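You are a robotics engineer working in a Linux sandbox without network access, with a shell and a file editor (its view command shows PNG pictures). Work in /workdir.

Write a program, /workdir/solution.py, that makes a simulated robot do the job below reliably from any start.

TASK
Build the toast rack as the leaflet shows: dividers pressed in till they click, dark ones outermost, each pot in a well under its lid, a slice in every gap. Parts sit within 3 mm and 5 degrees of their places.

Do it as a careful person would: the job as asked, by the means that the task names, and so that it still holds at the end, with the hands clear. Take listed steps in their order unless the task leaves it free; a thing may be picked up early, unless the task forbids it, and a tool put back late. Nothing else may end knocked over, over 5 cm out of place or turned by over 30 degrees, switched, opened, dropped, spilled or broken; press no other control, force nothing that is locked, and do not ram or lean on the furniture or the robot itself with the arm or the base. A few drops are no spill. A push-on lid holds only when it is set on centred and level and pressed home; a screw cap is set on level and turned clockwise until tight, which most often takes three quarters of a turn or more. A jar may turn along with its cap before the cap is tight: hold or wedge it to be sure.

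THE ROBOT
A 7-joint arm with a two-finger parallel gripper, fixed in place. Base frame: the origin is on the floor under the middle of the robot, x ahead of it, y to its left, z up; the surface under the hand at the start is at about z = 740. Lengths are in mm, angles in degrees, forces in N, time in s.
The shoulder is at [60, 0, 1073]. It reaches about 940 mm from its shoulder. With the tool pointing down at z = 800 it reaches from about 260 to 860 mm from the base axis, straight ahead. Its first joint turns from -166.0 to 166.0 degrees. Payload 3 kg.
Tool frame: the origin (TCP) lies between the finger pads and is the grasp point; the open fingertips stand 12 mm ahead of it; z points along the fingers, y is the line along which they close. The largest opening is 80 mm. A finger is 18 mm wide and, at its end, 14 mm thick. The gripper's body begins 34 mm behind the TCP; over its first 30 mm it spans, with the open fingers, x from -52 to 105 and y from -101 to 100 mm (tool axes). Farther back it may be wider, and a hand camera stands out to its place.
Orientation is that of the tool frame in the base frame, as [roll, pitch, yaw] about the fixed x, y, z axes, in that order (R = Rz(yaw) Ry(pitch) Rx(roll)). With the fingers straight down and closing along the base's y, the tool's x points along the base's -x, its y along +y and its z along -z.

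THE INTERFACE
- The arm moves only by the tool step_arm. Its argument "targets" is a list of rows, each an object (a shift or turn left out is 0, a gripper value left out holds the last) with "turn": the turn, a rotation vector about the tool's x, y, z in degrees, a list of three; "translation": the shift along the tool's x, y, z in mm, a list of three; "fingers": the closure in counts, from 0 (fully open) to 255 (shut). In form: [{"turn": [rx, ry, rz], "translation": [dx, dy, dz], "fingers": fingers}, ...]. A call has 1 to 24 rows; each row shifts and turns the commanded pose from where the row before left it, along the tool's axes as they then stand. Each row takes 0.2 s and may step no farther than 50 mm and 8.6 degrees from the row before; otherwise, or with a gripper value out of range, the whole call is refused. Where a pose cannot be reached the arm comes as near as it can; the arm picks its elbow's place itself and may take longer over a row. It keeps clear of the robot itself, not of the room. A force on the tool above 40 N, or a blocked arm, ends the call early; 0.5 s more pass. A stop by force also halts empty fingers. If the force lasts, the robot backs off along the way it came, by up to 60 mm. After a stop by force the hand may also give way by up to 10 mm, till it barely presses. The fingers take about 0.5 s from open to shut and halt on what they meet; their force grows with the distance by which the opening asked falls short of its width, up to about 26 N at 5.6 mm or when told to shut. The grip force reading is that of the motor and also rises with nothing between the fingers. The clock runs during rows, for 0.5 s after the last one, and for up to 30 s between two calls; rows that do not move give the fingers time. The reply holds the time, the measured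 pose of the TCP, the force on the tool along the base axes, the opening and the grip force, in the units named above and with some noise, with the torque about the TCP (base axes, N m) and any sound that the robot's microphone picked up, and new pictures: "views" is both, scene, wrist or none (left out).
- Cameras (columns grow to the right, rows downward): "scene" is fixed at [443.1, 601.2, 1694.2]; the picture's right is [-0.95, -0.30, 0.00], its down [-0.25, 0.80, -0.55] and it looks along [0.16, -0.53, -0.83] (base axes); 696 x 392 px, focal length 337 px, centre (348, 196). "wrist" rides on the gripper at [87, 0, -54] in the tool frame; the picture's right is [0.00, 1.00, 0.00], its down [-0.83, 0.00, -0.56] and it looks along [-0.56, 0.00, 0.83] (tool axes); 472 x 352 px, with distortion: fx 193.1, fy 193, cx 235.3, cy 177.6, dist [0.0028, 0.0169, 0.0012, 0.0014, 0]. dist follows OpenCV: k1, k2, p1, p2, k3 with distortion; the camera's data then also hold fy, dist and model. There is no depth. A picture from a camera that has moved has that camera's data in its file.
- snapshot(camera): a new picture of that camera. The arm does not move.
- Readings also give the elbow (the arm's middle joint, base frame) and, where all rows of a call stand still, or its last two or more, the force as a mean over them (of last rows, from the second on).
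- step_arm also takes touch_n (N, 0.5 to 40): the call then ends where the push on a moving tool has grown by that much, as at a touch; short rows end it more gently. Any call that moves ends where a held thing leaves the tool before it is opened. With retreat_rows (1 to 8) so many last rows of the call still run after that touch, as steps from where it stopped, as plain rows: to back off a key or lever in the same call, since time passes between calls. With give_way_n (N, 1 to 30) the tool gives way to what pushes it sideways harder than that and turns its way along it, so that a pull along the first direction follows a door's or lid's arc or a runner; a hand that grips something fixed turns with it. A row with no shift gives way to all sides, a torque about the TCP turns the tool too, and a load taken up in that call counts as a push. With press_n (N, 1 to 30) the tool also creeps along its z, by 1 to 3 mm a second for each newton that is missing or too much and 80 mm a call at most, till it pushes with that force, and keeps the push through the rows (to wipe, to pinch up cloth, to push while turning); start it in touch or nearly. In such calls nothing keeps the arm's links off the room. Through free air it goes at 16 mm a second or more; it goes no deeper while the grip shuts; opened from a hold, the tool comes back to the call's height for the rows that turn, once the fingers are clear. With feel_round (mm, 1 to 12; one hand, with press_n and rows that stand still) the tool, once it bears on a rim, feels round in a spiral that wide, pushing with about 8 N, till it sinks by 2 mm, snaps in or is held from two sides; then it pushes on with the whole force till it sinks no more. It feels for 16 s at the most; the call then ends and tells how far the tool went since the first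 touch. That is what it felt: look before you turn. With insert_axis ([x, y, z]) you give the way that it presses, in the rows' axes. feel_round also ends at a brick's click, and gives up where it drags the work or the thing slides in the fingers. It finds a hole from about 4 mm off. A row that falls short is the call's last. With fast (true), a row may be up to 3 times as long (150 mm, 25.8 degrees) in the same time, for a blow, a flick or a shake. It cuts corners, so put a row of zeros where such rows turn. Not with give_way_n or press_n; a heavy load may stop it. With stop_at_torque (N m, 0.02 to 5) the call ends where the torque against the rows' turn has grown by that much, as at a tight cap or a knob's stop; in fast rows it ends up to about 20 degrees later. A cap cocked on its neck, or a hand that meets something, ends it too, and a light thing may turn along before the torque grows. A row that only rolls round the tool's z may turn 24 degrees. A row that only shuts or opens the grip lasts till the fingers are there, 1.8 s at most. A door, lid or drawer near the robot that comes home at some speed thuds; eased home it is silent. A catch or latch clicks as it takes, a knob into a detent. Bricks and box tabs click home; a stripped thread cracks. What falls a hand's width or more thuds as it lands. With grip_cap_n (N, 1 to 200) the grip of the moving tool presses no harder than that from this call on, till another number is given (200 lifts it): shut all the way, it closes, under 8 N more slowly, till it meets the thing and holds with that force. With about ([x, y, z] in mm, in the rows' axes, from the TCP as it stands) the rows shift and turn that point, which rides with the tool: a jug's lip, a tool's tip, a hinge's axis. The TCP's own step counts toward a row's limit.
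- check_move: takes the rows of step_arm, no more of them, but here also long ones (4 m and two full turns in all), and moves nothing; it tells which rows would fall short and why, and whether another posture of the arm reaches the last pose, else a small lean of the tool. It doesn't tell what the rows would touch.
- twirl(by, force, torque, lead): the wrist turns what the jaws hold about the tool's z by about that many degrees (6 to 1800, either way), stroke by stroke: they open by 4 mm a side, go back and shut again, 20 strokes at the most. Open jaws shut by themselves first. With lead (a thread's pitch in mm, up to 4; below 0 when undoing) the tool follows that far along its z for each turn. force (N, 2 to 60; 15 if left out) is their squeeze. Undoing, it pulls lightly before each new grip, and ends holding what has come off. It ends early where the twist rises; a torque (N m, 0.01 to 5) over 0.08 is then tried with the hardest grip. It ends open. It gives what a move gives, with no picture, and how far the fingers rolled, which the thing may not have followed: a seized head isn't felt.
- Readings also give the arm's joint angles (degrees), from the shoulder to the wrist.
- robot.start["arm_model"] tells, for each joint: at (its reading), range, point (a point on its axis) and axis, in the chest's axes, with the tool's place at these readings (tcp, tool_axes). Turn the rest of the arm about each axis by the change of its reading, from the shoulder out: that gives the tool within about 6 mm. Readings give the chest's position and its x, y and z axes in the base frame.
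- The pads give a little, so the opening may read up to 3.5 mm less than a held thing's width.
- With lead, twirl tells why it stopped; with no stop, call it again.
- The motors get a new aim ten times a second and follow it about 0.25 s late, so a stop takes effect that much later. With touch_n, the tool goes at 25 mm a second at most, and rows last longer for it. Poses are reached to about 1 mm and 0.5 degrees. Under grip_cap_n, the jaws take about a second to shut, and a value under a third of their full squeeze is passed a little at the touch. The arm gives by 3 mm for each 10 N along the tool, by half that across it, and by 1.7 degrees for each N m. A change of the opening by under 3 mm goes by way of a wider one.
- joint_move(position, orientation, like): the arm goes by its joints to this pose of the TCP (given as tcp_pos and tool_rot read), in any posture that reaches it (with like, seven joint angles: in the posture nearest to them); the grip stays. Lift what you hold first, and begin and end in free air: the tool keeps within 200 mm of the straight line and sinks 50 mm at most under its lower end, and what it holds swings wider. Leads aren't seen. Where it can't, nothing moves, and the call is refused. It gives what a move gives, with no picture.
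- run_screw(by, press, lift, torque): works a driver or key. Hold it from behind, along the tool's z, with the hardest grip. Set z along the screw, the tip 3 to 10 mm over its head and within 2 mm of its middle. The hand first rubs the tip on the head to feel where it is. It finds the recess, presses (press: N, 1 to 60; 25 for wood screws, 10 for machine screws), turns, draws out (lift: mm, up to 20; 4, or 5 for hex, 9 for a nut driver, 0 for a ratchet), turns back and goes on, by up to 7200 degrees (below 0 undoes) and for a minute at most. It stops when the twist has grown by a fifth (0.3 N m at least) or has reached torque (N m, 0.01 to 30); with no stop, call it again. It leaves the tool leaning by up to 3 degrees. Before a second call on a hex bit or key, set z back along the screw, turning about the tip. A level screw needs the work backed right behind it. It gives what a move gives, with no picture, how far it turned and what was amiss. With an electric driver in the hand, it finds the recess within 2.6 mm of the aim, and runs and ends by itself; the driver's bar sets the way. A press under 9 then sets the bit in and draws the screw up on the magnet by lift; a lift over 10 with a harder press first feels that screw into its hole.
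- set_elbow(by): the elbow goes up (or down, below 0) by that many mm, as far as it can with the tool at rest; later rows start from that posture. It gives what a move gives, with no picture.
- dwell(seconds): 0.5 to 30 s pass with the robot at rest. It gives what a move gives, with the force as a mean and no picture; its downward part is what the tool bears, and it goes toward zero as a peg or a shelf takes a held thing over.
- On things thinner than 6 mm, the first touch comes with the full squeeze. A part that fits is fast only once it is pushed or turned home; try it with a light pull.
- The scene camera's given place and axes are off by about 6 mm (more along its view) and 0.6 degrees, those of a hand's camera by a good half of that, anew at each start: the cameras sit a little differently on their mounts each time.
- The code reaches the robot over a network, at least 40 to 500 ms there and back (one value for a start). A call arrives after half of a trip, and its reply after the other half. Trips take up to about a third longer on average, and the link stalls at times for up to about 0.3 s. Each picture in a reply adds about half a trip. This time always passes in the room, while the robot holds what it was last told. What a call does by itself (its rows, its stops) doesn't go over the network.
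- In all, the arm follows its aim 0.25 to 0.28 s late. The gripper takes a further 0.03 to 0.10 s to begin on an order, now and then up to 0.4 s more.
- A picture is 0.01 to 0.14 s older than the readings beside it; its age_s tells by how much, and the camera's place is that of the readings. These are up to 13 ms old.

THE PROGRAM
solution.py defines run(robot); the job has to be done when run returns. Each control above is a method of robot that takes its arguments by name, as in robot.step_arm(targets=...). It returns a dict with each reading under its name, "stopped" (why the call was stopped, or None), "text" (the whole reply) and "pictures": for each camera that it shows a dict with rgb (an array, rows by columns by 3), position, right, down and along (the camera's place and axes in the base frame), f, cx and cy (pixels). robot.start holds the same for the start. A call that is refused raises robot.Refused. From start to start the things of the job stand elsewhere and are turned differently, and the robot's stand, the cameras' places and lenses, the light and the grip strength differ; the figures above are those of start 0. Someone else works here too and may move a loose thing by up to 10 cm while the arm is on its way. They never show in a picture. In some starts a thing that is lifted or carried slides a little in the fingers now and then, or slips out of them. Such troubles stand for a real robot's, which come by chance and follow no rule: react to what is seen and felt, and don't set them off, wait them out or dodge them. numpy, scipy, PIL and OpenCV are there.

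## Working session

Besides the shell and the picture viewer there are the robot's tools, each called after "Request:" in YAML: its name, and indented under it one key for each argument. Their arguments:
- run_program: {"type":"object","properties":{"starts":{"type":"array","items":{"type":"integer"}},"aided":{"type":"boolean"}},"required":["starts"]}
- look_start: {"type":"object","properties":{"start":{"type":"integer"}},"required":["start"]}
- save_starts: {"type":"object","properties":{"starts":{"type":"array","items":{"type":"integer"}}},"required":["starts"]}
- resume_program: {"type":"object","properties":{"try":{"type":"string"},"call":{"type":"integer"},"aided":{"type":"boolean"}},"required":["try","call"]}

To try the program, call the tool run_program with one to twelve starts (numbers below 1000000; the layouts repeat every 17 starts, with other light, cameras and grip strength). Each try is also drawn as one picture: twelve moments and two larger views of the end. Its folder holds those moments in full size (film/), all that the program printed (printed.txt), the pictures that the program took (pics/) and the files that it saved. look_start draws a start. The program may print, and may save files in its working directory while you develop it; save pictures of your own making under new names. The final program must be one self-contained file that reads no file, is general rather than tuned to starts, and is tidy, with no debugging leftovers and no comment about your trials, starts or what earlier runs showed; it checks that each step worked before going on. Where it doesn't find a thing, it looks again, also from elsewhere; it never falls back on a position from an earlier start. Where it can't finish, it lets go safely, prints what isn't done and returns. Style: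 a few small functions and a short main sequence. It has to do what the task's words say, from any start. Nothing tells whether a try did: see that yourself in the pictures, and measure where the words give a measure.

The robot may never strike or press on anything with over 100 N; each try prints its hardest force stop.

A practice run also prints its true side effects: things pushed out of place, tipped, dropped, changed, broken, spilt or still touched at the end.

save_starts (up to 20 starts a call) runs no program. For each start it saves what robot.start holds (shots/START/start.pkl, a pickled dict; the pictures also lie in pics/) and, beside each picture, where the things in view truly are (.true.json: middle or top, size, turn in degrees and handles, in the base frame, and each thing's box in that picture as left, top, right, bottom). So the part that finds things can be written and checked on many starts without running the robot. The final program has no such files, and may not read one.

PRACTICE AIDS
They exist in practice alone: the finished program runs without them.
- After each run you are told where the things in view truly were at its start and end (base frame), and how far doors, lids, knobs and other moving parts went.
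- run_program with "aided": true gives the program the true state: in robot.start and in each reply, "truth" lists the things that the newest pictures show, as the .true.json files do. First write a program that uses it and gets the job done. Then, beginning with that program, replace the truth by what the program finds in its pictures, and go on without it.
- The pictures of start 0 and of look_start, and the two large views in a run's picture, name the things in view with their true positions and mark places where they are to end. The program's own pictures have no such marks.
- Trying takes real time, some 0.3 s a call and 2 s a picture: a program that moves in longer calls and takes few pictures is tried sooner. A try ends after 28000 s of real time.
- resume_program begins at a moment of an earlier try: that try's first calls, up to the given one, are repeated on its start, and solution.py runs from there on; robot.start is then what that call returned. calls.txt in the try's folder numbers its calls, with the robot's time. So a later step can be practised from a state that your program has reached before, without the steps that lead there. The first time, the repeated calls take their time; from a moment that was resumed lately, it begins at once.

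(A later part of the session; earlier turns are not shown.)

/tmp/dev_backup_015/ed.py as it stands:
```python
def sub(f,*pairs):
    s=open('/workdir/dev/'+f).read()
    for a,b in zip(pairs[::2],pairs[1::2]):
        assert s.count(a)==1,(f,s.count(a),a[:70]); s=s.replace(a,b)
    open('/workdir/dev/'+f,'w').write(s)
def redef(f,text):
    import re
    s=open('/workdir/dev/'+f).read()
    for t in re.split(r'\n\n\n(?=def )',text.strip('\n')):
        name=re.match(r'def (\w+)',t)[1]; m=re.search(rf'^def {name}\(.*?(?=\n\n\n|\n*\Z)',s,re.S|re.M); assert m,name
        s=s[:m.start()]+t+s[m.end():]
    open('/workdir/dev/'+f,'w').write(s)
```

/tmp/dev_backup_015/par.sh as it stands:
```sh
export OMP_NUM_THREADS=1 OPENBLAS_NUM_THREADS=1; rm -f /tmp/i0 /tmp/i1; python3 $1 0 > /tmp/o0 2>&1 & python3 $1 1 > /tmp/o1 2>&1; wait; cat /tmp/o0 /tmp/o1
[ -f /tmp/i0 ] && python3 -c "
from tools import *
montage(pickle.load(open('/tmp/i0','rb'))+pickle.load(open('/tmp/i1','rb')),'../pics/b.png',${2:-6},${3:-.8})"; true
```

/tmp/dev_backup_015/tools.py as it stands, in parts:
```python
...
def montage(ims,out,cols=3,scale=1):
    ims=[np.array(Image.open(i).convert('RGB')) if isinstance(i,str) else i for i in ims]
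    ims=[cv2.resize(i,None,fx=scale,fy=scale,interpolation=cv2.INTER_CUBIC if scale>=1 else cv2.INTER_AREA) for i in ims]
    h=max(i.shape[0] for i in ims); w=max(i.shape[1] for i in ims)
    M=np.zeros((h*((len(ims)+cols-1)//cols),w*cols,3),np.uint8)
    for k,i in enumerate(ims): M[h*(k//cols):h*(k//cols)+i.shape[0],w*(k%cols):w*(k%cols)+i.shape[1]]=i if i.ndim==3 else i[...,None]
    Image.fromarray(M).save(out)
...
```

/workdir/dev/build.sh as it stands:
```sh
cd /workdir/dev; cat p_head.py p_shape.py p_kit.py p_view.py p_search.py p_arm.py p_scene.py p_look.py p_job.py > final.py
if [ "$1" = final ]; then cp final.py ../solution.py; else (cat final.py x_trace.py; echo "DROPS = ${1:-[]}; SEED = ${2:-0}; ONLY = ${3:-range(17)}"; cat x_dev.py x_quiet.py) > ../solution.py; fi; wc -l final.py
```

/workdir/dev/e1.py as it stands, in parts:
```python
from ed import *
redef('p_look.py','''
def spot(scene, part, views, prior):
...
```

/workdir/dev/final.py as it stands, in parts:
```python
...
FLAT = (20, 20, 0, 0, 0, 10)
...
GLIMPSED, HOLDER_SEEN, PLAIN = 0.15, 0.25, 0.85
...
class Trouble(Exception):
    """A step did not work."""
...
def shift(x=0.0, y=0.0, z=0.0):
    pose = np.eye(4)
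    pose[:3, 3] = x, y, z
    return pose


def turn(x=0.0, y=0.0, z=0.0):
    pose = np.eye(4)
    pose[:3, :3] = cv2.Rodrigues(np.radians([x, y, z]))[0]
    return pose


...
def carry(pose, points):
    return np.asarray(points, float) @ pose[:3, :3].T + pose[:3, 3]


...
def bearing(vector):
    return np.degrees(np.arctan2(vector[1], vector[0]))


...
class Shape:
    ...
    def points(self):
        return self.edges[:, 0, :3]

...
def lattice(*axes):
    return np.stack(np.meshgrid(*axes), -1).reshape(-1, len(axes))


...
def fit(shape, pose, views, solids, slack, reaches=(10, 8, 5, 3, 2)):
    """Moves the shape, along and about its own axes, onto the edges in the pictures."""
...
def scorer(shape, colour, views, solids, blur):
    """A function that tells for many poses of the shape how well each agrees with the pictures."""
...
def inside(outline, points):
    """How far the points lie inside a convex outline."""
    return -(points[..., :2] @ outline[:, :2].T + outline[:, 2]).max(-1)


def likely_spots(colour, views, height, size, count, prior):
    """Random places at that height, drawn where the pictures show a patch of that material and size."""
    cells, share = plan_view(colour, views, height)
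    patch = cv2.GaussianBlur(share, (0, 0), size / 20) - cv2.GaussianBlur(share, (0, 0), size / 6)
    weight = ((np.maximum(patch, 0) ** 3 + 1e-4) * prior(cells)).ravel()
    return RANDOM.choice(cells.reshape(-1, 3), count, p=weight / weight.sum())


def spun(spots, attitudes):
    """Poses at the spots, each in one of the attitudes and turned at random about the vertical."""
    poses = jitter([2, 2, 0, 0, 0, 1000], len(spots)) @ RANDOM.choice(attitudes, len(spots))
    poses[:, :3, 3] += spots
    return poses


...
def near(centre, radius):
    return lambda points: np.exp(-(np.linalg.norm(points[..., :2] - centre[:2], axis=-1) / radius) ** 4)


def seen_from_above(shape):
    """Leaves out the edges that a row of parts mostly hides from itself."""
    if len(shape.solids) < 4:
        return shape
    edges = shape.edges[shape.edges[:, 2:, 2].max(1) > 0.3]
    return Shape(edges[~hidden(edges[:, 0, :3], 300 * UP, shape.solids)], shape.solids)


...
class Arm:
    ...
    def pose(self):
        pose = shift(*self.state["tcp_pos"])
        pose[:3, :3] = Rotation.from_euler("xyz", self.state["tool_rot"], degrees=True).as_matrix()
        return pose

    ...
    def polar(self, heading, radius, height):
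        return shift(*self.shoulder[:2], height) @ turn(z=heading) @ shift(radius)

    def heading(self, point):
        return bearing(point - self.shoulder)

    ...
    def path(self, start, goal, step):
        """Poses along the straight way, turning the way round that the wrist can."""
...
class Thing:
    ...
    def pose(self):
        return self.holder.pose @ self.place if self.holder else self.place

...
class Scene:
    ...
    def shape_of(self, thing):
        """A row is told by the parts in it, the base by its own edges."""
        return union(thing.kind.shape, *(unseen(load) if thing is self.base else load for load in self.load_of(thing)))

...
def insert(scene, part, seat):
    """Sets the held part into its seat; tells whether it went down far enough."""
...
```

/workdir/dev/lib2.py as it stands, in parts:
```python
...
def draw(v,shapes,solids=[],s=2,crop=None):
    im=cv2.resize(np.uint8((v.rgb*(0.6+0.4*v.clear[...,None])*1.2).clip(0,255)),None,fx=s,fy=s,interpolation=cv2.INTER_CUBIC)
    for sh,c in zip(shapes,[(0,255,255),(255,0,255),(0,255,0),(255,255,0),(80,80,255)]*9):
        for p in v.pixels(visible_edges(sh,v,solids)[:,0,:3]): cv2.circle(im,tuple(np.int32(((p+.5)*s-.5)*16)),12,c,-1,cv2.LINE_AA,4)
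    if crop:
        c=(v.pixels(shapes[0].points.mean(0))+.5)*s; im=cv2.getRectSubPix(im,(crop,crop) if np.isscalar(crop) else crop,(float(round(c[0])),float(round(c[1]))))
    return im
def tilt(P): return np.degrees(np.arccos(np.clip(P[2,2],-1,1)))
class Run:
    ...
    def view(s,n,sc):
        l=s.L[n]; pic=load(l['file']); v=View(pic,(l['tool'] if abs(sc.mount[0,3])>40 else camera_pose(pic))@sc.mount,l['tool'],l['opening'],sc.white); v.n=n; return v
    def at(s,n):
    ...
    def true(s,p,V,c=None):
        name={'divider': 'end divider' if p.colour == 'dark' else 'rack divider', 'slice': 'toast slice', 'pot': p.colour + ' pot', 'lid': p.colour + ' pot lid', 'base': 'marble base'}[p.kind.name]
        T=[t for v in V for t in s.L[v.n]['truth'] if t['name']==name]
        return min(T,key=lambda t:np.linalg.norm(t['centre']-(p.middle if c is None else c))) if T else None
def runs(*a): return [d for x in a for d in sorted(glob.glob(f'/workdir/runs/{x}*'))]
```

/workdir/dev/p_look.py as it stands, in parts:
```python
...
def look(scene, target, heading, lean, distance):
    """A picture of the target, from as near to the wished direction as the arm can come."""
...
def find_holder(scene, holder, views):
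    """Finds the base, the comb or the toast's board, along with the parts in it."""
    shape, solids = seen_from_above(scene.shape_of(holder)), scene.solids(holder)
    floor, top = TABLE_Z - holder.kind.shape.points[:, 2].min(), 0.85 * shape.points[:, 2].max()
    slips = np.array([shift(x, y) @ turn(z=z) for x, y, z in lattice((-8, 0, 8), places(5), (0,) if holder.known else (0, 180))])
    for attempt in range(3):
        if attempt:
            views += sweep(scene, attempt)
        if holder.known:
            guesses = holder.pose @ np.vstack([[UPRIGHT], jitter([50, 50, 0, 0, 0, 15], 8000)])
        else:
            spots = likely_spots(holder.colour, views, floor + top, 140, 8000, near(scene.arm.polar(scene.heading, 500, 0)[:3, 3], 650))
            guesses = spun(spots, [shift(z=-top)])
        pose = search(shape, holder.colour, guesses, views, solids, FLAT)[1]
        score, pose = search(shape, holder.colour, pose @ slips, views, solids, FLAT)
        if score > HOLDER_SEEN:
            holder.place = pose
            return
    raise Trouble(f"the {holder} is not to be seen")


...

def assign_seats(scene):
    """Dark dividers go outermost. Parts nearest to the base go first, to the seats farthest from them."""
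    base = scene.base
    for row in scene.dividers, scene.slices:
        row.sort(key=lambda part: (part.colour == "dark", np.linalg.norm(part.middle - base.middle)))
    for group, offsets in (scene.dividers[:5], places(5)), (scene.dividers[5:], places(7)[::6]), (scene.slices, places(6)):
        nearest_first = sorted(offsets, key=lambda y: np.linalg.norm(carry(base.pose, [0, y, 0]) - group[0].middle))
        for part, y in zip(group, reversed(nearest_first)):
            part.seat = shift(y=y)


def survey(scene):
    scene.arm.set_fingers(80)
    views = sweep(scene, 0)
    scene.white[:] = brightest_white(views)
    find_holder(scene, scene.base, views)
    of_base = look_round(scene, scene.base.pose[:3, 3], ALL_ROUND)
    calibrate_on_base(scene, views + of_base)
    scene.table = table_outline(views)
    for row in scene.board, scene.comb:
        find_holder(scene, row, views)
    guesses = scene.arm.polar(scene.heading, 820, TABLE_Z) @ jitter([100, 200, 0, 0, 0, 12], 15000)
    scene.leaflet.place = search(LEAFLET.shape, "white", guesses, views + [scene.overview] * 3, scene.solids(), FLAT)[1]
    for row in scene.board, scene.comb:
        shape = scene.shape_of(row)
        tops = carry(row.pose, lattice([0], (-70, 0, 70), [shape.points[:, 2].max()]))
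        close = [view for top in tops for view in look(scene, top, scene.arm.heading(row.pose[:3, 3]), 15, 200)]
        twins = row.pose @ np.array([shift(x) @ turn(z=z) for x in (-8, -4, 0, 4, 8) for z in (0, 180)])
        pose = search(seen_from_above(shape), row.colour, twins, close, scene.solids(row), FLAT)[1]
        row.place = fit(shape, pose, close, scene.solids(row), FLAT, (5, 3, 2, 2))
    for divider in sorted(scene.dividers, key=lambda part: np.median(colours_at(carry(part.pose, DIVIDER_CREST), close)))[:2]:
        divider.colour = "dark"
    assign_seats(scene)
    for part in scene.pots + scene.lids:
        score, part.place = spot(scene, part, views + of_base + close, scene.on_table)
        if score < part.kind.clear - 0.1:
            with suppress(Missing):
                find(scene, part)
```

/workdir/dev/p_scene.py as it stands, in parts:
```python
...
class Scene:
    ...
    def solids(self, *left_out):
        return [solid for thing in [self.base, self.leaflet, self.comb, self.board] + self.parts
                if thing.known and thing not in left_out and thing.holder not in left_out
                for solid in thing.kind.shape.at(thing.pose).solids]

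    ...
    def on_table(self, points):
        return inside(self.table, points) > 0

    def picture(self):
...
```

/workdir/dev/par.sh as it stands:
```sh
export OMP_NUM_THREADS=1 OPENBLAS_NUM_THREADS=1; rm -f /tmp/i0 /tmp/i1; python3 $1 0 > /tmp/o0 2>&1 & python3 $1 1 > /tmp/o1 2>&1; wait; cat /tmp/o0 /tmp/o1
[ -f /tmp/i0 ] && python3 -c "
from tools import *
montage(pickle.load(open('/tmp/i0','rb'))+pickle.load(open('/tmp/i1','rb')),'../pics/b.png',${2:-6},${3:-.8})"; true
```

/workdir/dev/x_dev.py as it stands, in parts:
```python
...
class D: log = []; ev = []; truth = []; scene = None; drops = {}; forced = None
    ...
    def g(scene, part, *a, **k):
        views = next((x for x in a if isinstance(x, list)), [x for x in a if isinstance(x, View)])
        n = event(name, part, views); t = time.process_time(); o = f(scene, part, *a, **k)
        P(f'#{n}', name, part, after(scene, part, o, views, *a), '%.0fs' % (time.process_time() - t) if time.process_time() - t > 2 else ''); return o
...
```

Request:
run_program:
  starts: [27,36,40,41,42,43,45,46]
  aided: true

```text
start 27: the program ran to its end; ended at 1002 s after 400 calls; force stops 0; side effects: none; picture: runs/017_start27/film.png
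truly, at the start (base frame, mm): marble base middle [598.0, -233.0, 753.0], turned 178.0 degrees; jam pot middle [482.0, 163.0, 769.0], turned -147.0 degrees; jam pot lid middle [551.0, 296.0, 754.0], turned 154.0 degrees; honey pot middle [493.0, 76.0, 771.0], turned -171.0 degrees; honey pot lid middle [730.0, -50.0, 754.0], turned -99.0 degrees; toast slice middle [604.0, -480.0, 804.0], turned -13.0 degrees; toast slice middle [596.0, -515.0, 804.0], turned -13.0 degrees; toast slice middle [587.0, -550.0, 804.0], turned -13.0 degrees; toast slice middle [579.0, -585.0, 804.0], turned -13.0 degrees; toast slice middle [571.0, -620.0, 804.0], turned -13.0 degrees; toast slice middle [563.0, -655.0, 804.0], turned -13.0 degrees; end divider middle [665.0, 156.0, 789.0], turned -90.0 degrees; rack divider middle [665.0, 228.0, 789.0], turned -90.0 degrees; rack divider middle [665.0, 192.0, 789.0], turned -90.0 degrees; rack divider middle [665.0, 120.0, 789.0], turned -90.0 degrees; rack divider middle [665.0, 48.0, 789.0], turned -90.0 degrees
truly, at the end (base frame, mm): marble base middle [598.0, -233.0, 753.0], turned 179.0 degrees; jam pot middle [482.0, 163.0, 769.0], turned -147.0 degrees; jam pot lid middle [551.0, 296.0, 754.0], turned 154.0 degrees; honey pot middle [493.0, 76.0, 771.0], turned -171.0 degrees; honey pot lid middle [729.0, -51.0, 754.0], turned -98.0 degrees; toast slice middle [604.0, -480.0, 804.0], turned -13.0 degrees; toast slice middle [596.0, -515.0, 804.0], turned -13.0 degrees; toast slice middle [587.0, -550.0, 804.0], turned -13.0 degrees; toast slice middle [579.0, -585.0, 804.0], turned -13.0 degrees; toast slice middle [571.0, -620.0, 804.0], turned -13.0 degrees; toast slice middle [563.0, -655.0, 804.0], turned -13.0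 degrees; end divider middle [706.0, -235.0, 791.0], turned 178.0 degrees; rack divider middle [670.0, -235.0, 791.0], turned 178.0 degrees; rack divider middle [634.0, -234.0, 791.0], turned 178.0 degrees; rack divider middle [598.0, -233.0, 791.0], turned 178.0 degrees; rack divider middle [562.0, -232.0, 791.0], turned 178.0 degrees

start 36: the program ran to its end; ended at 1766 s after 655 calls; force stops 0; side effects: none; picture: runs/017_start36/film.png
truly, at the start (base frame, mm): marble base middle [584.0, -28.0, 753.0], turned -81.0 degrees; jam pot middle [620.0, 500.0, 764.0], turned 94.0 degrees; jam pot lid middle [463.0, 329.0, 754.0], turned -33.0 degrees; honey pot middle [479.0, 237.0, 764.0], turned -127.0 degrees; honey pot lid middle [569.0, 276.0, 764.0], turned -5.0 degrees; toast slice middle [563.0, -283.0, 804.0], turned 5.0 degrees; toast slice middle [567.0, -319.0, 804.0], turned 5.0 degrees; toast slice middle [570.0, -354.0, 804.0], turned 5.0 degrees; toast slice middle [573.0, -390.0, 804.0], turned 5.0 degrees; toast slice middle [576.0, -426.0, 804.0], turned 5.0 degrees; toast slice middle [579.0, -462.0, 804.0], turned 5.0 degrees; end divider middle [665.0, 356.0, 789.0], turned -90.0 degrees; rack divider middle [665.0, 428.0, 789.0], turned -90.0 degrees; rack divider middle [665.0, 392.0, 789.0], turned -90.0 degrees; rack divider middle [665.0, 320.0, 789.0], turned -90.0 degrees; rack divider middle [665.0, 248.0, 789.0], turned -90.0 degrees
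truly, at the end (base frame, mm): marble base middle [583.0, -28.0, 753.0], turned -81.0 degrees; jam pot middle [620.0, 500.0, 764.0], turned 94.0 degrees; jam pot lid middle [465.0, 330.0, 754.0], turned -33.0 degrees; honey pot middle [479.0, 237.0, 764.0], turned -127.0 degrees; honey pot lid middle [569.0, 276.0, 764.0], turned -5.0 degrees; toast slice middle [563.0, -283.0, 804.0], turned 5.0 degrees; toast slice middle [567.0, -319.0, 804.0], turned 5.0 degrees; toast slice middle [570.0, -354.0, 804.0], turned 5.0 degrees; toast slice middle [573.0, -390.0, 804.0], turned 5.0 degrees; toast slice middle [576.0, -426.0, 804.0], turned 5.0 degrees; toast slice middle [579.0, -462.0, 804.0], turned 5.0 degrees; end divider middle [566.0, 78.0, 791.0], turned -81.0 degrees; rack divider middle [572.0, 43.0, 791.0], turned -81.0 degrees; rack divider middle [577.0, 7.0, 791.0], turned -81.0 degrees; rack divider middle [583.0, -28.0, 791.0], turned -81.0 degrees; rack divider middle [589.0, -64.0, 791.0], turned -81.0 degrees

start 40: the program ran to its end; ended at 996 s after 415 calls; force stops 0; side effects: none; picture: runs/017_start40/film.png
truly, at the start (base frame, mm): marble base middle [549.0, -16.0, 753.0], turned -165.0 degrees; jam pot middle [590.0, 290.0, 770.0], turned 78.0 degrees; jam pot lid middle [864.0, 160.0, 754.0], turned -74.0 degrees; honey pot middle [858.0, 294.0, 764.0], turned -78.0 degrees; honey pot lid middle [574.0, 154.0, 754.0], turned 16.0 degrees; toast slice middle [647.0, -334.0, 804.0], turned -7.0 degrees; toast slice middle [643.0, -369.0, 804.0], turned -7.0 degrees; toast slice middle [638.0, -405.0, 804.0], turned -7.0 degrees; toast slice middle [634.0, -441.0, 804.0], turned -7.0 degrees; toast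 slice middle [629.0, -477.0, 804.0], turned -7.0 degrees; toast slice middle [625.0, -512.0, 804.0], turned -7.0 degrees; end divider middle [765.0, 306.0, 789.0], turned -90.0 degrees; rack divider middle [765.0, 378.0, 789.0], turned -90.0 degrees; rack divider middle [765.0, 342.0, 789.0], turned -90.0 degrees; rack divider middle [765.0, 270.0, 789.0], turned -90.0 degrees; rack divider middle [765.0, 198.0, 789.0], turned -90.0 degrees
truly, at the end (base frame, mm): marble base middle [549.0, -16.0, 753.0], turned -165.0 degrees; jam pot middle [590.0, 290.0, 770.0], turned 78.0 degrees; jam pot lid middle [864.0, 160.0, 754.0], turned -74.0 degrees; honey pot middle [858.0, 294.0, 764.0], turned -78.0 degrees; honey pot lid middle [565.0, 175.0, 754.0], turned -12.0 degrees; toast slice middle [647.0, -333.0, 804.0], turned -7.0 degrees; toast slice middle [643.0, -369.0, 804.0], turned -7.0 degrees; toast slice middle [638.0, -405.0, 804.0], turned -7.0 degrees; toast slice middle [634.0, -441.0, 804.0], turned -7.0 degrees; toast slice middle [629.0, -477.0, 804.0], turned -7.0 degrees; toast slice middle [625.0, -512.0, 804.0], turned -7.0 degrees; end divider middle [653.0, 12.0, 791.0], turned -165.0 degrees; rack divider middle [618.0, 3.0, 791.0], turned -165.0 degrees; rack divider middle [583.0, -7.0, 791.0], turned -165.0 degrees; rack divider middle [549.0, -16.0, 791.0], turned -165.0 degrees; rack divider middle [514.0, -25.0, 791.0], turned -165.0 degrees

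start 41: the program ran to its end; ended at 1222 s after 456 calls; force stops 0; side effects: none; picture: runs/017_start41/film.png
truly, at the start (base frame, mm): marble base middle [541.0, -225.0, 753.0], turned -100.0 degrees; jam pot middle [477.0, 245.0, 764.0], turned 130.0 degrees; jam pot lid middle [753.0, -51.0, 754.0], turned 4.0 degrees; honey pot middle [624.0, 319.0, 764.0], turned 120.0 degrees; honey pot lid middle [682.0, -149.0, 754.0], turned 61.0 degrees; toast slice middle [530.0, -480.0, 804.0], turned 3.0 degrees; toast slice middle [531.0, -516.0, 804.0], turned 3.0 degrees; toast slice middle [533.0, -551.0, 804.0], turned 3.0 degrees; toast slice middle [535.0, -587.0, 804.0], turned 3.0 degrees; toast slice middle [537.0, -623.0, 804.0], turned 3.0 degrees; toast slice middle [538.0, -659.0, 804.0], turned 3.0 degrees; end divider middle [665.0, 156.0, 789.0], turned -90.0 degrees; rack divider middle [665.0, 228.0, 789.0], turned -90.0 degrees; rack divider middle [665.0, 192.0, 789.0], turned -90.0 degrees; rack divider middle [665.0, 120.0, 789.0], turned -90.0 degrees; rack divider middle [665.0, 48.0, 789.0], turned -90.0 degrees
truly, at the end (base frame, mm): marble base middle [540.0, -225.0, 753.0], turned -100.0 degrees; jam pot middle [477.0, 245.0, 764.0], turned 130.0 degrees; jam pot lid middle [753.0, -51.0, 754.0], turned 4.0 degrees; honey pot middle [624.0, 319.0, 764.0], turned 120.0 degrees; honey pot lid middle [682.0, -149.0, 754.0], turned 61.0 degrees; toast slice middle [530.0, -480.0, 804.0], turned 3.0 degrees; toast slice middle [531.0, -516.0, 804.0], turned 3.0 degrees; toast slice middle [533.0, -551.0, 804.0], turned 3.0 degrees; toast slice middle [535.0, -587.0, 804.0], turned 3.0 degrees; toast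 slice middle [537.0, -623.0, 804.0], turned 3.0 degrees; toast slice middle [538.0, -659.0, 804.0], turned 3.0 degrees; end divider middle [560.0, -119.0, 791.0], turned -101.0 degrees; rack divider middle [553.0, -154.0, 791.0], turned -100.0 degrees; rack divider middle [547.0, -190.0, 791.0], turned -100.0 degrees; rack divider middle [540.0, -225.0, 791.0], turned -100.0 degrees; rack divider middle [534.0, -261.0, 791.0], turned -100.0 degrees

start 42: the program ran to its end; ended at 816 s after 352 calls; force stops 0; side effects: none; picture: runs/017_start42/film.png
truly, at the start (base frame, mm): marble base middle [516.0, -217.0, 753.0], turned 9.0 degrees; jam pot middle [547.0, 271.0, 764.0], turned 68.0 degrees; jam pot lid middle [717.0, -75.0, 754.0], turned 81.0 degrees; honey pot middle [531.0, -66.0, 764.0], turned 53.0 degrees; honey pot lid middle [518.0, 49.0, 764.0], turned 144.0 degrees; toast slice middle [575.0, -476.0, 804.0], turned 5.0 degrees; toast slice middle [579.0, -512.0, 804.0], turned 5.0 degrees; toast slice middle [582.0, -548.0, 804.0], turned 5.0 degrees; toast slice middle [585.0, -584.0, 804.0], turned 5.0 degrees; toast slice middle [588.0, -620.0, 804.0], turned 5.0 degrees; toast slice middle [591.0, -655.0, 804.0], turned 5.0 degrees; end divider middle [656.0, 157.0, 789.0], turned -88.0 degrees; rack divider middle [654.0, 229.0, 789.0], turned -88.0 degrees; rack divider middle [655.0, 193.0, 789.0], turned -88.0 degrees; rack divider middle [657.0, 121.0, 789.0], turned -88.0 degrees; rack divider middle [660.0, 49.0, 789.0], turned -88.0 degrees
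truly, at the end (base frame, mm): marble base middle [516.0, -217.0, 753.0], turned 9.0 degrees; jam pot middle [547.0, 271.0, 764.0], turned 68.0 degrees; jam pot lid middle [718.0, -75.0, 754.0], turned 80.0 degrees; honey pot middle [531.0, -66.0, 764.0], turned 53.0 degrees; honey pot lid middle [518.0, 49.0, 764.0], turned 144.0 degrees; toast slice middle [575.0, -476.0, 804.0], turned 5.0 degrees; toast slice middle [579.0, -512.0, 804.0], turned 5.0 degrees; toast slice middle [582.0, -548.0, 804.0], turned 5.0 degrees; toast slice middle [585.0, -584.0, 804.0], turned 5.0 degrees; toast slice middle [588.0, -620.0, 804.0], turned 5.0 degrees; toast slice middle [591.0, -655.0, 804.0], turned 5.0 degrees; end divider middle [622.0, -200.0, 791.0], turned -171.0 degrees; rack divider middle [587.0, -206.0, 791.0], turned -171.0 degrees; rack divider middle [551.0, -212.0, 791.0], turned -171.0 degrees; rack divider middle [516.0, -217.0, 791.0], turned -171.0 degrees; rack divider middle [480.0, -223.0, 791.0], turned -171.0 degrees

start 43: the program ran to its end; ended at 2124 s after 802 calls; force stops 0; side effects: none; picture: runs/017_start43/film.png
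truly, at the start (base frame, mm): marble base middle [503.0, -78.0, 753.0], turned -140.0 degrees; jam pot middle [609.0, 336.0, 774.0], turned 55.0 degrees; jam pot lid middle [529.0, 363.0, 754.0], turned 3.0 degrees; honey pot middle [789.0, 75.0, 764.0], turned -115.0 degrees; honey pot lid middle [549.0, 219.0, 764.0], turned 33.0 degrees; toast slice middle [632.0, -336.0, 804.0], turned -13.0 degrees; toast slice middle [624.0, -371.0, 804.0], turned -13.0 degrees; toast slice middle [615.0, -406.0, 804.0], turned -13.0 degrees; toast slice middle [607.0, -441.0, 804.0], turned -13.0 degrees; toast slice middle [599.0, -476.0, 804.0], turned -13.0 degrees; toast slice middle [590.0, -511.0, 804.0], turned -13.0 degrees; end divider middle [713.0, 306.0, 789.0], turned -95.0 degrees; rack divider middle [719.0, 378.0, 789.0], turned -95.0 degrees; rack divider middle [716.0, 342.0, 789.0], turned -95.0 degrees; rack divider middle [710.0, 270.0, 789.0], turned -95.0 degrees; rack divider middle [704.0, 198.0, 789.0], turned -95.0 degrees
truly, at the end (base frame, mm): marble base middle [503.0, -78.0, 753.0], turned -140.0 degrees; jam pot middle [609.0, 336.0, 774.0], turned 55.0 degrees; jam pot lid middle [529.0, 363.0, 754.0], turned 3.0 degrees; honey pot middle [789.0, 75.0, 764.0], turned -115.0 degrees; honey pot lid middle [549.0, 219.0, 764.0], turned 33.0 degrees; toast slice middle [607.0, -441.0, 804.0], turned -13.0 degrees; toast slice middle [599.0, -476.0, 804.0], turned -13.0 degrees; toast slice middle [590.0, -511.0, 804.0], turned -13.0 degrees; end divider middle [713.0, 306.0, 789.0], turned -95.0 degrees; rack divider middle [719.0, 378.0, 789.0], turned -95.0 degrees; rack divider middle [716.0, 342.0, 789.0], turned -95.0 degrees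; rack divider middle [710.0, 270.0, 789.0], turned -95.0 degrees; rack divider middle [704.0, 198.0, 789.0], turned -95.0 degrees; rack divider middle [700.0, 162.0, 789.0], turned -95.0 degrees; end divider middle [707.0, 234.0, 789.0], turned -95.0 degrees; divider board middle [655.0, 275.0, 752.0], turned -95.0 degrees

start 45: the program ran to its end; ended at 1358 s after 508 calls; force stops 0; side effects: none; picture: runs/017_start45/film.png
truly, at the start (base frame, mm): marble base middle [681.0, -44.0, 753.0], turned -1.0 degrees; jam pot middle [567.0, 402.0, 764.0], turned 101.0 degrees; jam pot lid middle [628.0, 264.0, 764.0], turned -4.0 degrees; honey pot middle [852.0, 191.0, 764.0], turned 160.0 degrees; honey pot lid middle [671.0, 426.0, 754.0], turned -83.0 degrees; toast slice middle [699.0, -329.0, 804.0], turned 2.0 degrees; toast slice middle [701.0, -365.0, 804.0], turned 2.0 degrees; toast slice middle [702.0, -401.0, 804.0], turned 2.0 degrees; toast slice middle [704.0, -437.0, 804.0], turned 2.0 degrees; toast slice middle [705.0, -473.0, 804.0], turned 2.0 degrees; toast slice middle [707.0, -509.0, 804.0], turned 2.0 degrees; end divider middle [765.0, 306.0, 789.0], turned -90.0 degrees; rack divider middle [765.0, 378.0, 789.0], turned -90.0 degrees; rack divider middle [765.0, 342.0, 789.0], turned -90.0 degrees; rack divider middle [765.0, 270.0, 789.0], turned -90.0 degrees; rack divider middle [765.0, 198.0, 789.0], turned -90.0 degrees
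truly, at the end (base frame, mm): marble base middle [681.0, -44.0, 753.0], turned -1.0 degrees; jam pot middle [567.0, 402.0, 764.0], turned 101.0 degrees; jam pot lid middle [628.0, 264.0, 764.0], turned -4.0 degrees; honey pot middle [852.0, 191.0, 764.0], turned 160.0 degrees; honey pot lid middle [670.0, 426.0, 754.0], turned -83.0 degrees; toast slice middle [699.0, -329.0, 804.0], turned 2.0 degrees; toast slice middle [701.0, -365.0, 804.0], turned 2.0 degrees; toast slice middle [702.0, -401.0, 804.0], turned 2.0 degrees; toast slice middle [704.0, -437.0, 804.0], turned 2.0 degrees; toast slice middle [705.0, -473.0, 804.0], turned 2.0 degrees; toast slice middle [707.0, -509.0, 804.0], turned 2.0 degrees; end divider middle [789.0, -46.0, 791.0], turned -1.0 degrees; rack divider middle [753.0, -45.0, 791.0], turned -1.0 degrees; rack divider middle [717.0, -44.0, 791.0], turned -1.0 degrees; rack divider middle [681.0, -44.0, 791.0], turned -1.0 degrees; rack divider middle [645.0, -43.0, 791.0], turned -1.0 degrees

start 46: the program ran to its end; ended at 773 s after 352 calls; force stops 0; side effects: none; picture: runs/017_start46/film.png
truly, at the start (base frame, mm): marble base middle [543.0, -27.0, 753.0], turned 99.0 degrees; jam pot middle [512.0, 301.0, 764.0], turned -113.0 degrees; jam pot lid middle [806.0, 267.0, 754.0], turned -150.0 degrees; honey pot middle [592.0, 473.0, 769.0], turned -11.0 degrees; honey pot lid middle [752.0, 82.0, 754.0], turned 170.0 degrees; toast slice middle [604.0, -284.0, 804.0], turned -5.0 degrees; toast slice middle [601.0, -319.0, 804.0], turned -5.0 degrees; toast slice middle [597.0, -355.0, 804.0], turned -5.0 degrees; toast slice middle [594.0, -391.0, 804.0], turned -5.0 degrees; toast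 slice middle [591.0, -427.0, 804.0], turned -5.0 degrees; toast slice middle [587.0, -463.0, 804.0], turned -5.0 degrees; end divider middle [715.0, 356.0, 789.0], turned -90.0 degrees; rack divider middle [715.0, 428.0, 789.0], turned -90.0 degrees; rack divider middle [715.0, 392.0, 789.0], turned -90.0 degrees; rack divider middle [715.0, 320.0, 789.0], turned -90.0 degrees; rack divider middle [715.0, 248.0, 789.0], turned -90.0 degrees
truly, at the end (base frame, mm): marble base middle [543.0, -27.0, 753.0], turned 99.0 degrees; jam pot middle [473.0, 367.0, 764.0], turned -114.0 degrees; jam pot lid middle [806.0, 267.0, 754.0], turned -150.0 degrees; honey pot middle [592.0, 473.0, 769.0], turned -11.0 degrees; honey pot lid middle [752.0, 82.0, 754.0], turned 170.0 degrees; toast slice middle [604.0, -284.0, 804.0], turned -5.0 degrees; toast slice middle [601.0, -319.0, 804.0], turned -5.0 degrees; toast slice middle [597.0, -355.0, 804.0], turned -5.0 degrees; toast slice middle [594.0, -391.0, 804.0], turned -5.0 degrees; toast slice middle [591.0, -427.0, 804.0], turned -5.0 degrees; toast slice middle [587.0, -463.0, 804.0], turned -5.0 degrees; end divider middle [526.0, 79.0, 791.0], turned -81.0 degrees; rack divider middle [531.0, 44.0, 791.0], turned -81.0 degrees; rack divider middle [537.0, 8.0, 791.0], turned -81.0 degrees; rack divider middle [543.0, -27.0, 791.0], turned -81.0 degrees; rack divider middle [548.0, -63.0, 791.0], turned -81.0 degrees
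```

```bash
cd /workdir/dev; python3 ev2.py 017
```

```text
== 017_start27 Not in place: jam pot, honey pot  div 5 0.7mm 1d pot 0 lid 0 toa 0 0 stops
   ldiv G11 SLIP E21(0.89,t0,z789) G11 in
   ldiv G11 DROP E37(0.73,t33,z794) G11 in
   ldiv G11 DROP E58(1.13,t90,z746) D E63(1.16,t90,z746) G73 E68(1.07,t90,z746) G73 E76(0.88,t90,z782) G11 in
   ddiv G11 DROP E89(0.95,t90,z746) G73 E97(0.81,t90,z782) G11 in
   ddiv G11 DROP E110(0.94,t89,z769) G73 E118(0.82,t90,z782) G11 in
== 017_start36 Not in place: jam pot, honey pot  div 5 0.7mm 0d pot 0 lid 0 toa 0 0 stops
   ldiv G11 DROP E10(1.18,t90,z746) G73 E18(0.69,t90,z782) G11 in
   ldiv G11 DROP E31(1.05,t90,z746) G73 E36(1.20,t90,z746) G73 E44(0.77,t90,z782) G11 in
   ldiv G11 DROP E60(0.63,t180,z777) G11 !met E67(0.61,t180,z777) G11 !met E72(0.50,t180,z777) E75(0.52,t180,z777) G11 !met E79(0.49,t180,z777) E82(0.60,t180,z777) G11 !met E87(0.50,t180,z777) E90(0.53,t180,z777) G11 !met E94(0.43,t180,z777) E97(0.53,t180,z777) G11 !met E105(0.64,t180,z777) G11 !met E109(0.46,t180,z777) E112(0.61,t180,z777) G11 !met E120(0.58,t180,z777) G11 E125(0.94,t90,z782) G11 in
   ldiv G11 DROP E149(0.66,t61,z770) G73 !close E156(0.70,t64,z768) G73 !close E164(0.72,t77,z761) D E169(0.94,t92,z755) D E174(0.95,t90,z756) G73 E182(0.78,t90,z782) G11 in
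== 017_start40 Not in place: jam pot, honey pot  div 5 0.8mm 0d pot 0 lid 0 toa 0 0 stops
   ldiv G11 DROP E26(1.10,t90,z746) D E31(1.17,t90,z746) G73 E39(0.87,t90,z782) G11 in
   ldiv G11 DROP E60(0.92,t0,z803) G11 in
   ddiv G11 DROP E73(0.93,t90,z746) G73 E78(1.12,t90,z746) G73 E83(0.97,t90,z782) G11 in
   ddiv G11 DROP E99(0.72,t94,z762) G73 !slid E104(0.99,t90,z746) G73 E110(1.08,t90,z746) G73 E116(0.98,t90,z782) G11 in
== 017_start41 Not in place: jam pot, honey pot  div 5 1.3mm 1d pot 0 lid 0 toa 0 0 stops
   ldiv G11 SLIP E29(0.65,t17,z800) G11 in
   ldiv G11 DROP E42(0.95,t90,z772) D E47(1.24,t90,z772) D E52(1.23,t90,z772) D E57(1.17,t90,z772) G73 E65(0.81,t90,z782) G11 !slid E74(0.81,t0,z777) G11 in
   ldiv G11 DROP E88(0.91,t0,z777) G11 in
   ddiv G11 DROP E101(1.04,t90,z756) G73 E109(0.89,t90,z782) G11 in
   G11 DROP E122(0.90,t82,z771) G73 E127(0.92,t90,z782) G11 Hbase !shallow E139(1.00,t0,z791)
== 017_start42 Not in place: jam pot, honey pot  div 5 0.8mm 0d pot 0 lid 0 toa 0 0 stops
   ldiv G11 DROP E10(1.15,t90,z746) G73 E15(1.29,t90,z746) G73 E20(0.86,t90,z782) G11 in
   ldiv G11 DROP E33(1.19,t80,z751) G73 !slid E38(1.04,t90,z782) G11 in
   ldiv G11 DROP E52(0.85,t0,z777) G11 in
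   ddiv G11 DROP E84(0.76,t180,z777) G11 E89(1.07,t90,z782) G11 in
== 017_start43 Not in place: light divider, lig  div 0 pot 0 lid 0 toa 0 0 stops
   E4(1.02,t8,z773) G11 !moved light divider: the divider comb is not to be seen light divider: the divider comb is not to be seen light divider: the divider comb is not to be seen light divider: the divider comb is not to be seen light divider: the divider comb is not to be seen light divider: the divider comb is not to be seen light divider: the divider comb is not to be seen light divider: the divider comb is not to 
== 017_start45 Not in place: jam pot, honey pot  div 5 0.6mm 0d pot 0 lid 0 toa 0 0 stops
   ldiv G11 DROP E13(0.76,t1,z789) G11 Hbase !slid E26(0.81,t90,z782) G11 in
   ldiv G11 DROP E48(0.95,t95,z754) G73 E53(1.15,t90,z746) G73 E58(0.91,t90,z782) G11 SLIP E63(0.95,t94,z762) G73 !met E68(0.95,t93,z760) G73 E73(1.16,t90,z746) G73 E81(0.79,t90,z782) G11 in
   ldiv G11 DROP E102(0.86,t90,z763) G73 E107(0.86,t90,z782) G11 in
   ddiv G11 SLIP E120(1.00,t0,z791) G11 DROP E126(0.98,t118,z768) G73 !close E130(0.88,t123,z764) G73 E136(0.90,t90,z782) G11 in
== 017_start46 Not in place: jam pot, honey pot  div 6 0.8mm 0d pot 0 lid 0 toa 0 0 stops
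   ldiv G11 DROP E10(0.91,t1,z789) G11 in
   ldiv G11 DROP E23(1.15,t90,z746) G73 E28(1.07,t90,z782) G11 in
   ldiv G11 DROP E44(0.70,t90,z792) G11 in
   ldiv G11 DROP E60(0.77,t90,z755) G73 E65(1.23,t90,z746) G73 E70(1.05,t90,z782) G11 in
```

```bash
cd /workdir/dev && head -14 ../runs/017_start43/out.txt | sed 's/ post \[[^]]*\]//g; s/  */ /g' | cut -c1-130; python3 - <<'EOF'
from lib2 import *
r=Run('017_start43')
for n,e in enumerate(r.E[:14]): print(n,e['tag'],e['part'],e['things'][2]['place'] is not None and (e['things'][2]['place'][:3,3].round(1),round(bearing(e['things'][2]['place'][:3,0]),1)),end=' | ')
n=[i for i,e in enumerate(r.E) if e['tag']=='spot'][0]; sc,p,V=r.at(n)
ims=[draw(v,[seen_from_above(sc.shape_of(sc.comb))],[],s=1) for v in V[3:5]+V[-3:]]
for d in runs('017'):
    r=Run(d); O=open(d+'/out.txt').read()
    for n,e in enumerate(r.E):
        if e['tag']=='check_hold' and f'#{n} ' not in O:
            sc,p,V=r.at(n); t=r.true(p,V); print('\n',r.name,n,t and ((p.pose[:3,:3].T@(p.middle-t['centre'])).round(1),t['tilt'],round(tilt(p.pose))),end='')
            ims.append(draw(V[0],[p.kind.shape.at(p.pose)],[],s=1))
montage(ims,'../pics/b.png',3,1)
EOF
```

```text
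 23 #0 find_holder white base 0.88 [502. -78. 766.] -50.3 7s
 54 #1 find_holder toast board 0.37 [ 612. -423. 752.] 166.8 6s
 54 #2 find_holder divider comb 0.29 [ 273. -828. 764.] 0.2 5s
 101 #3 spot jam pot 0.55 err [-5.6 2.4 -5.7] tilt 24/0 6s
 125 #5 spot jam pot 1.02 err [-0.6 2.6 -1.4] tilt 8/0 3s
 125 #6 judge jam pot 0.00 moved [0. 0. 0.] err [ 249.8 -195.4 2. ] tilt 0/0 
 125 #4 examine jam pot 1.02 err [-0.6 2.6 -1.4] tilt 8/0 [610. 339. 773.] views [16, 17, 18] 3s
 125 #7 spot honey pot 0.75 err [-1. 1.1 0. ] tilt 0/0 7s
 125 #8 spot jam lid 0.60 err [-0.6 0.6 -0.2] tilt 0/0 6s
 125 #9 spot honey lid 0.73 err [ 0.5 0.2 10.2] tilt 180/0 8s
 125 #10 plan light divider w 11.5 at [ 0. 0. 50.] pick [ 268. -725. 814.] lean 0 place [558. -32. 816.] lean 0 up [0. 0. 1.] 
 158 #11 judge light divider -0.15 moved [8.1 0.7 0. ] err [-4.117e+02 -9.291e+02 -2.000e-01] tilt 0/0 
light divider: it is not where it was
light divider: the divider comb is not to be seen
0 find_holder base False | 1 find_holder board False | 2 find_holder comb False | 3 spot 7 (array([ 267.4, -832.6,  764. ]), np.float64(-0.6)) | 4 examine 7 (array([ 267.4, -832.6,  764. ]), np.float64(-0.6)) | 5 spot 7 (array([ 267.4, -832.6,  764. ]), np.float64(-0.6)) | 6 judge 7 (array([ 267.4, -832.6,  764. ]), np.float64(-0.6)) | 7 spot 8 (array([ 267.4, -832.6,  764. ]), np.float64(-0.6)) | 8 spot 9 (array([ 267.4, -832.6,  764. ]), np.float64(-0.6)) | 9 spot 10 (array([ 267.4, -832.6,  764. ]), np.float64(-0.6)) | 10 plan 0 (array([ 267.4, -832.6,  764. ]), np.float64(-0.6)) | 11 judge 0 (array([ 267.4, -832.6,  764. ]), np.float64(-0.6)) | 12 find_holder comb (array([ 267.4, -832.6,  764. ]), np.float64(-0.6)) | 13 find_holder comb (array([ 267.4, -832.6,  764. ]), np.float64(-0.6)) | 
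 017_start40 103 (array([-0.4,  4.6,  0.5]), 90, 90)
 017_start41 70 (array([-18.8,  -0.2,  -3.2]), 29, 0)
 017_start42 37 (array([ 0.1, -0.9,  0.4]), 86, 90)
 017_start45 22 (array([-248.5,  150. ,   32. ]), 0, 0)
```

View /workdir/pics/b.png

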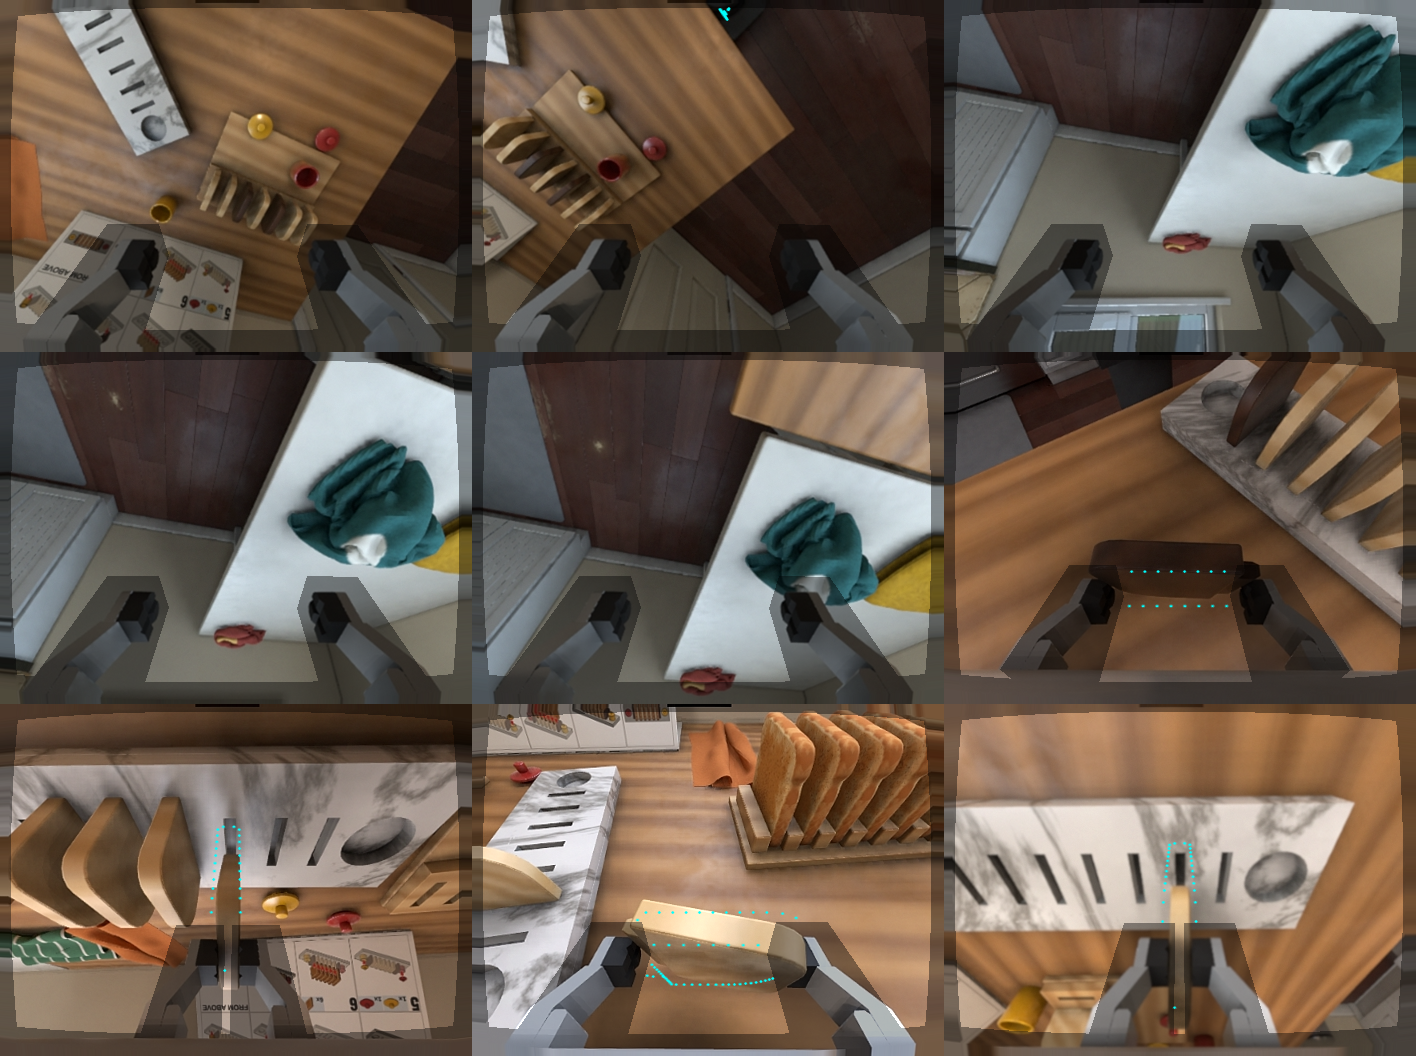

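```bash
cd /workdir/dev && cat > /tmp/e.py <<'EOF'
import sys,re; sys.path.insert(0,'/workdir/dev')
from ed import *
sub('p_look.py','''            spots = likely_spots(holder.colour, views, floor + top, 140, 8000, near(scene.arm.polar(scene.heading, 500, 0)[:3, 3], 650))
            guesses = spun(spots, [shift(z=-top)])
''','''            guesses = spun(likely_spots(holder.colour, views, floor + top, 140, 12000, scene.on_table), [shift(z=-top)])
''','''def assign_seats(''','''def find_row(scene, row, views):
    """Finds the comb or the toast's board and checks it from close by; gives the close pictures."""
    shape = scene.shape_of(row)
    for attempt in range(1, 4):
        row.place = None
        find_holder(scene, row, views)
        tops = carry(row.pose, lattice([0], (-70, 0, 70), [shape.points[:, 2].max()]))
        close = [view for top in tops for view in look(scene, top, scene.arm.heading(row.pose[:3, 3]), 15, 200)] or views
        twins = row.pose @ np.array([shift(x) @ turn(z=z) for x in (-8, -4, 0, 4, 8) for z in (0, 180)])
        score, pose = search(seen_from_above(shape), row.colour, twins, close, scene.solids(row), FLAT)
        if score > HOLDER_SEEN:
            row.place = fit(shape, pose, close, scene.solids(row), FLAT, (5, 3, 2, 2))
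            return close
        views += close + sweep(scene, attempt)
    raise Trouble(f"the {row} is not to be seen")


def assign_seats(''','''    for row in scene.board, scene.comb:
        find_holder(scene, row, views)
''','','''    for row in scene.board, scene.comb:
        shape = scene.shape_of(row)
        tops = carry(row.pose, lattice([0], (-70, 0, 70), [shape.points[:, 2].max()]))
        close = [view for top in tops for view in look(scene, top, scene.arm.heading(row.pose[:3, 3]), 15, 200)]
        twins = row.pose @ np.array([shift(x) @ turn(z=z) for x in (-8, -4, 0, 4, 8) for z in (0, 180)])
        pose = search(seen_from_above(shape), row.colour, twins, close, scene.solids(row), FLAT)[1]
        row.place = fit(shape, pose, close, scene.solids(row), FLAT, (5, 3, 2, 2))
''','''    find_row(scene, scene.board, views)
    close = find_row(scene, scene.comb, views)
''')
sub('p_scene.py','''        return inside(self.table, points) > 0
''','''        if self.table is None:
            return near(self.arm.polar(self.heading, 500, 0)[:3, 3], 650)(points)
        return inside(self.table, points) > 0
''')
EOF
python3 /tmp/e.py; cat > u13.py <<'EOF'
from lib2 import *
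k=int(sys.argv[1]); _s=search; LAST=[]
def search(*a,**kw):
    o=_s(*a,**kw); LAST.append(o[0]); return o
def sweep(*a): raise Trouble('sweep')
for d in runs('014','015','016','017')[k::2]:
    r=Run(d); o=r.name[-7:].replace('start',''); n=[i for i,e in enumerate(r.E) if e['tag']=='spot'][0]; good,_,V=r.at(n)
    sc,p,V0=r.at(2); sc.leaflet.place=good.leaflet.place; sc.board.place=None
    for nm,cl in ('board',range(10,13)),('comb',range(13,16)):
        row=getattr(sc,nm); g=getattr(good,nm).pose
        try: find_holder(sc,row,V0[:5])
        except Trouble: o+=f' | {nm} FAIL {LAST[-1]:.2f}'; row.place=g; continue
        o+=f' | {LAST[-1]:.2f} {np.linalg.norm(row.pose[:3,3]-g[:3,3]):.0f}mm'
        C=[r.view(i,sc) for i in cl]; shape=sc.shape_of(row)
        s=[search(seen_from_above(shape),row.colour,(g@shift(y=y))[None],C,sc.solids(row),FLAT)[0] if y==0 else scorer(seen_from_above(shape),row.colour,C,sc.solids(row),1)((g@shift(y=y))[None])[0] for y in(0,-36,36)]
        o+=' c %.2f %.2f'%(s[0],max(s[1:]))
    print(o)
EOF
bash par.sh u13.py | paste - -
```

```text
Traceback (most recent call last):	  File "/workdir/dev/u13.py", line 13, in <module>
IndexError: list index out of range	Traceback (most recent call last):
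  File "/workdir/dev/u13.py", line 13, in <module>	    o+=f' | {LAST[-1]:.2f} {np.linalg.norm(row.pose[:3,3]-g[:3,3]):.0f}mm'
             ~~~~^^^^	IndexError: list index out of range
```

```bash
cd /workdir/dev && sed -i "s/^for d in runs('014'/import lib2; lib2.search=search; lib2.sweep=sweep\nfor d in runs('014'/" u13.py && bash par.sh u13.py | paste - -
```

```text
_3 | 0.51 1mm c 0.55 0.46 | 0.41 0mm c 0.50 0.35	_5 | 0.36 1mm c 0.47 0.39 | 0.41 1mm c 0.49 0.34
18 | 0.37 0mm c 0.40 0.35 | 0.48 0mm c 0.62 0.44	24 | 0.50 1mm c 0.49 0.44 | 0.43 0mm c 0.61 0.44
26 | 0.38 1mm c 0.45 0.39 | 0.41 1mm c 0.54 0.39	28 | 0.35 1mm c 0.37 0.25 | 0.39 1mm c 0.51 0.35
30 | 0.43 1mm c 0.55 0.44 | 0.46 0mm c 0.55 0.38	32 | 0.28 1mm c 0.48 0.37 | 0.46 0mm c 0.62 0.42
18 | 0.38 0mm c 0.39 0.33 | 0.48 0mm c 0.62 0.43	27 | board FAIL 0.06 | 0.40 0mm c 0.55 0.41
36 | 0.44 1mm c 0.47 0.44 | 0.44 1mm c 0.53 0.39	38 | 0.48 1mm c 0.48 0.43 | 0.42 0mm c 0.50 0.36
27 | board FAIL 0.06 | 0.41 0mm c 0.56 0.41	40 | 0.38 1mm c 0.45 0.38 | 0.38 1mm c 0.52 0.37
42 | 0.39 1mm c 0.46 0.42 | 0.45 0mm c 0.54 0.39	45 | 0.39 1mm c 0.44 0.33 | 0.38 1mm c 0.51 0.36
_4 | 0.47 0mm c 0.51 0.46 | 0.41 6mm c 0.37 0.29	_6 | 0.32 0mm c 0.44 0.37 | 0.42 1mm c 0.53 0.38
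23 | 0.35 1mm c 0.42 0.36 | 0.34 1mm c 0.51 0.39	25 | 0.51 1mm c 0.52 0.46 | 0.44 1mm c 0.60 0.41
27 | board FAIL 0.06 | 0.41 0mm c 0.55 0.40	29 | 0.39 1mm c 0.37 0.32 | 0.44 1mm c 0.50 0.35
31 | 0.44 1mm c 0.45 0.37 | 0.42 0mm c 0.57 0.41	33 | 0.54 1mm c 0.46 0.40 | 0.41 1mm c 0.53 0.36
25 | 0.51 1mm c 0.48 0.43 | 0.45 0mm c 0.59 0.40	34 | 0.33 0mm c 0.42 0.35 | 0.38 0mm c 0.43 0.33
37 | 0.52 1mm c 0.56 0.47 | 0.44 1mm c 0.57 0.40	39 | 0.45 0mm c 0.40 0.33 | 0.41 1mm c 0.47 0.33
36 | 0.43 1mm c 0.47 0.43 | 0.43 1mm c 0.50 0.37	41 | 0.51 1mm c 0.48 0.41 | 0.44 0mm c 0.57 0.40
43 | 0.37 1mm c 0.41 0.36 | 0.35 1187mm c 0.32 0.30	46 | 0.38 0mm c 0.46 0.39 | 0.47 1mm c 0.54 0.39
```

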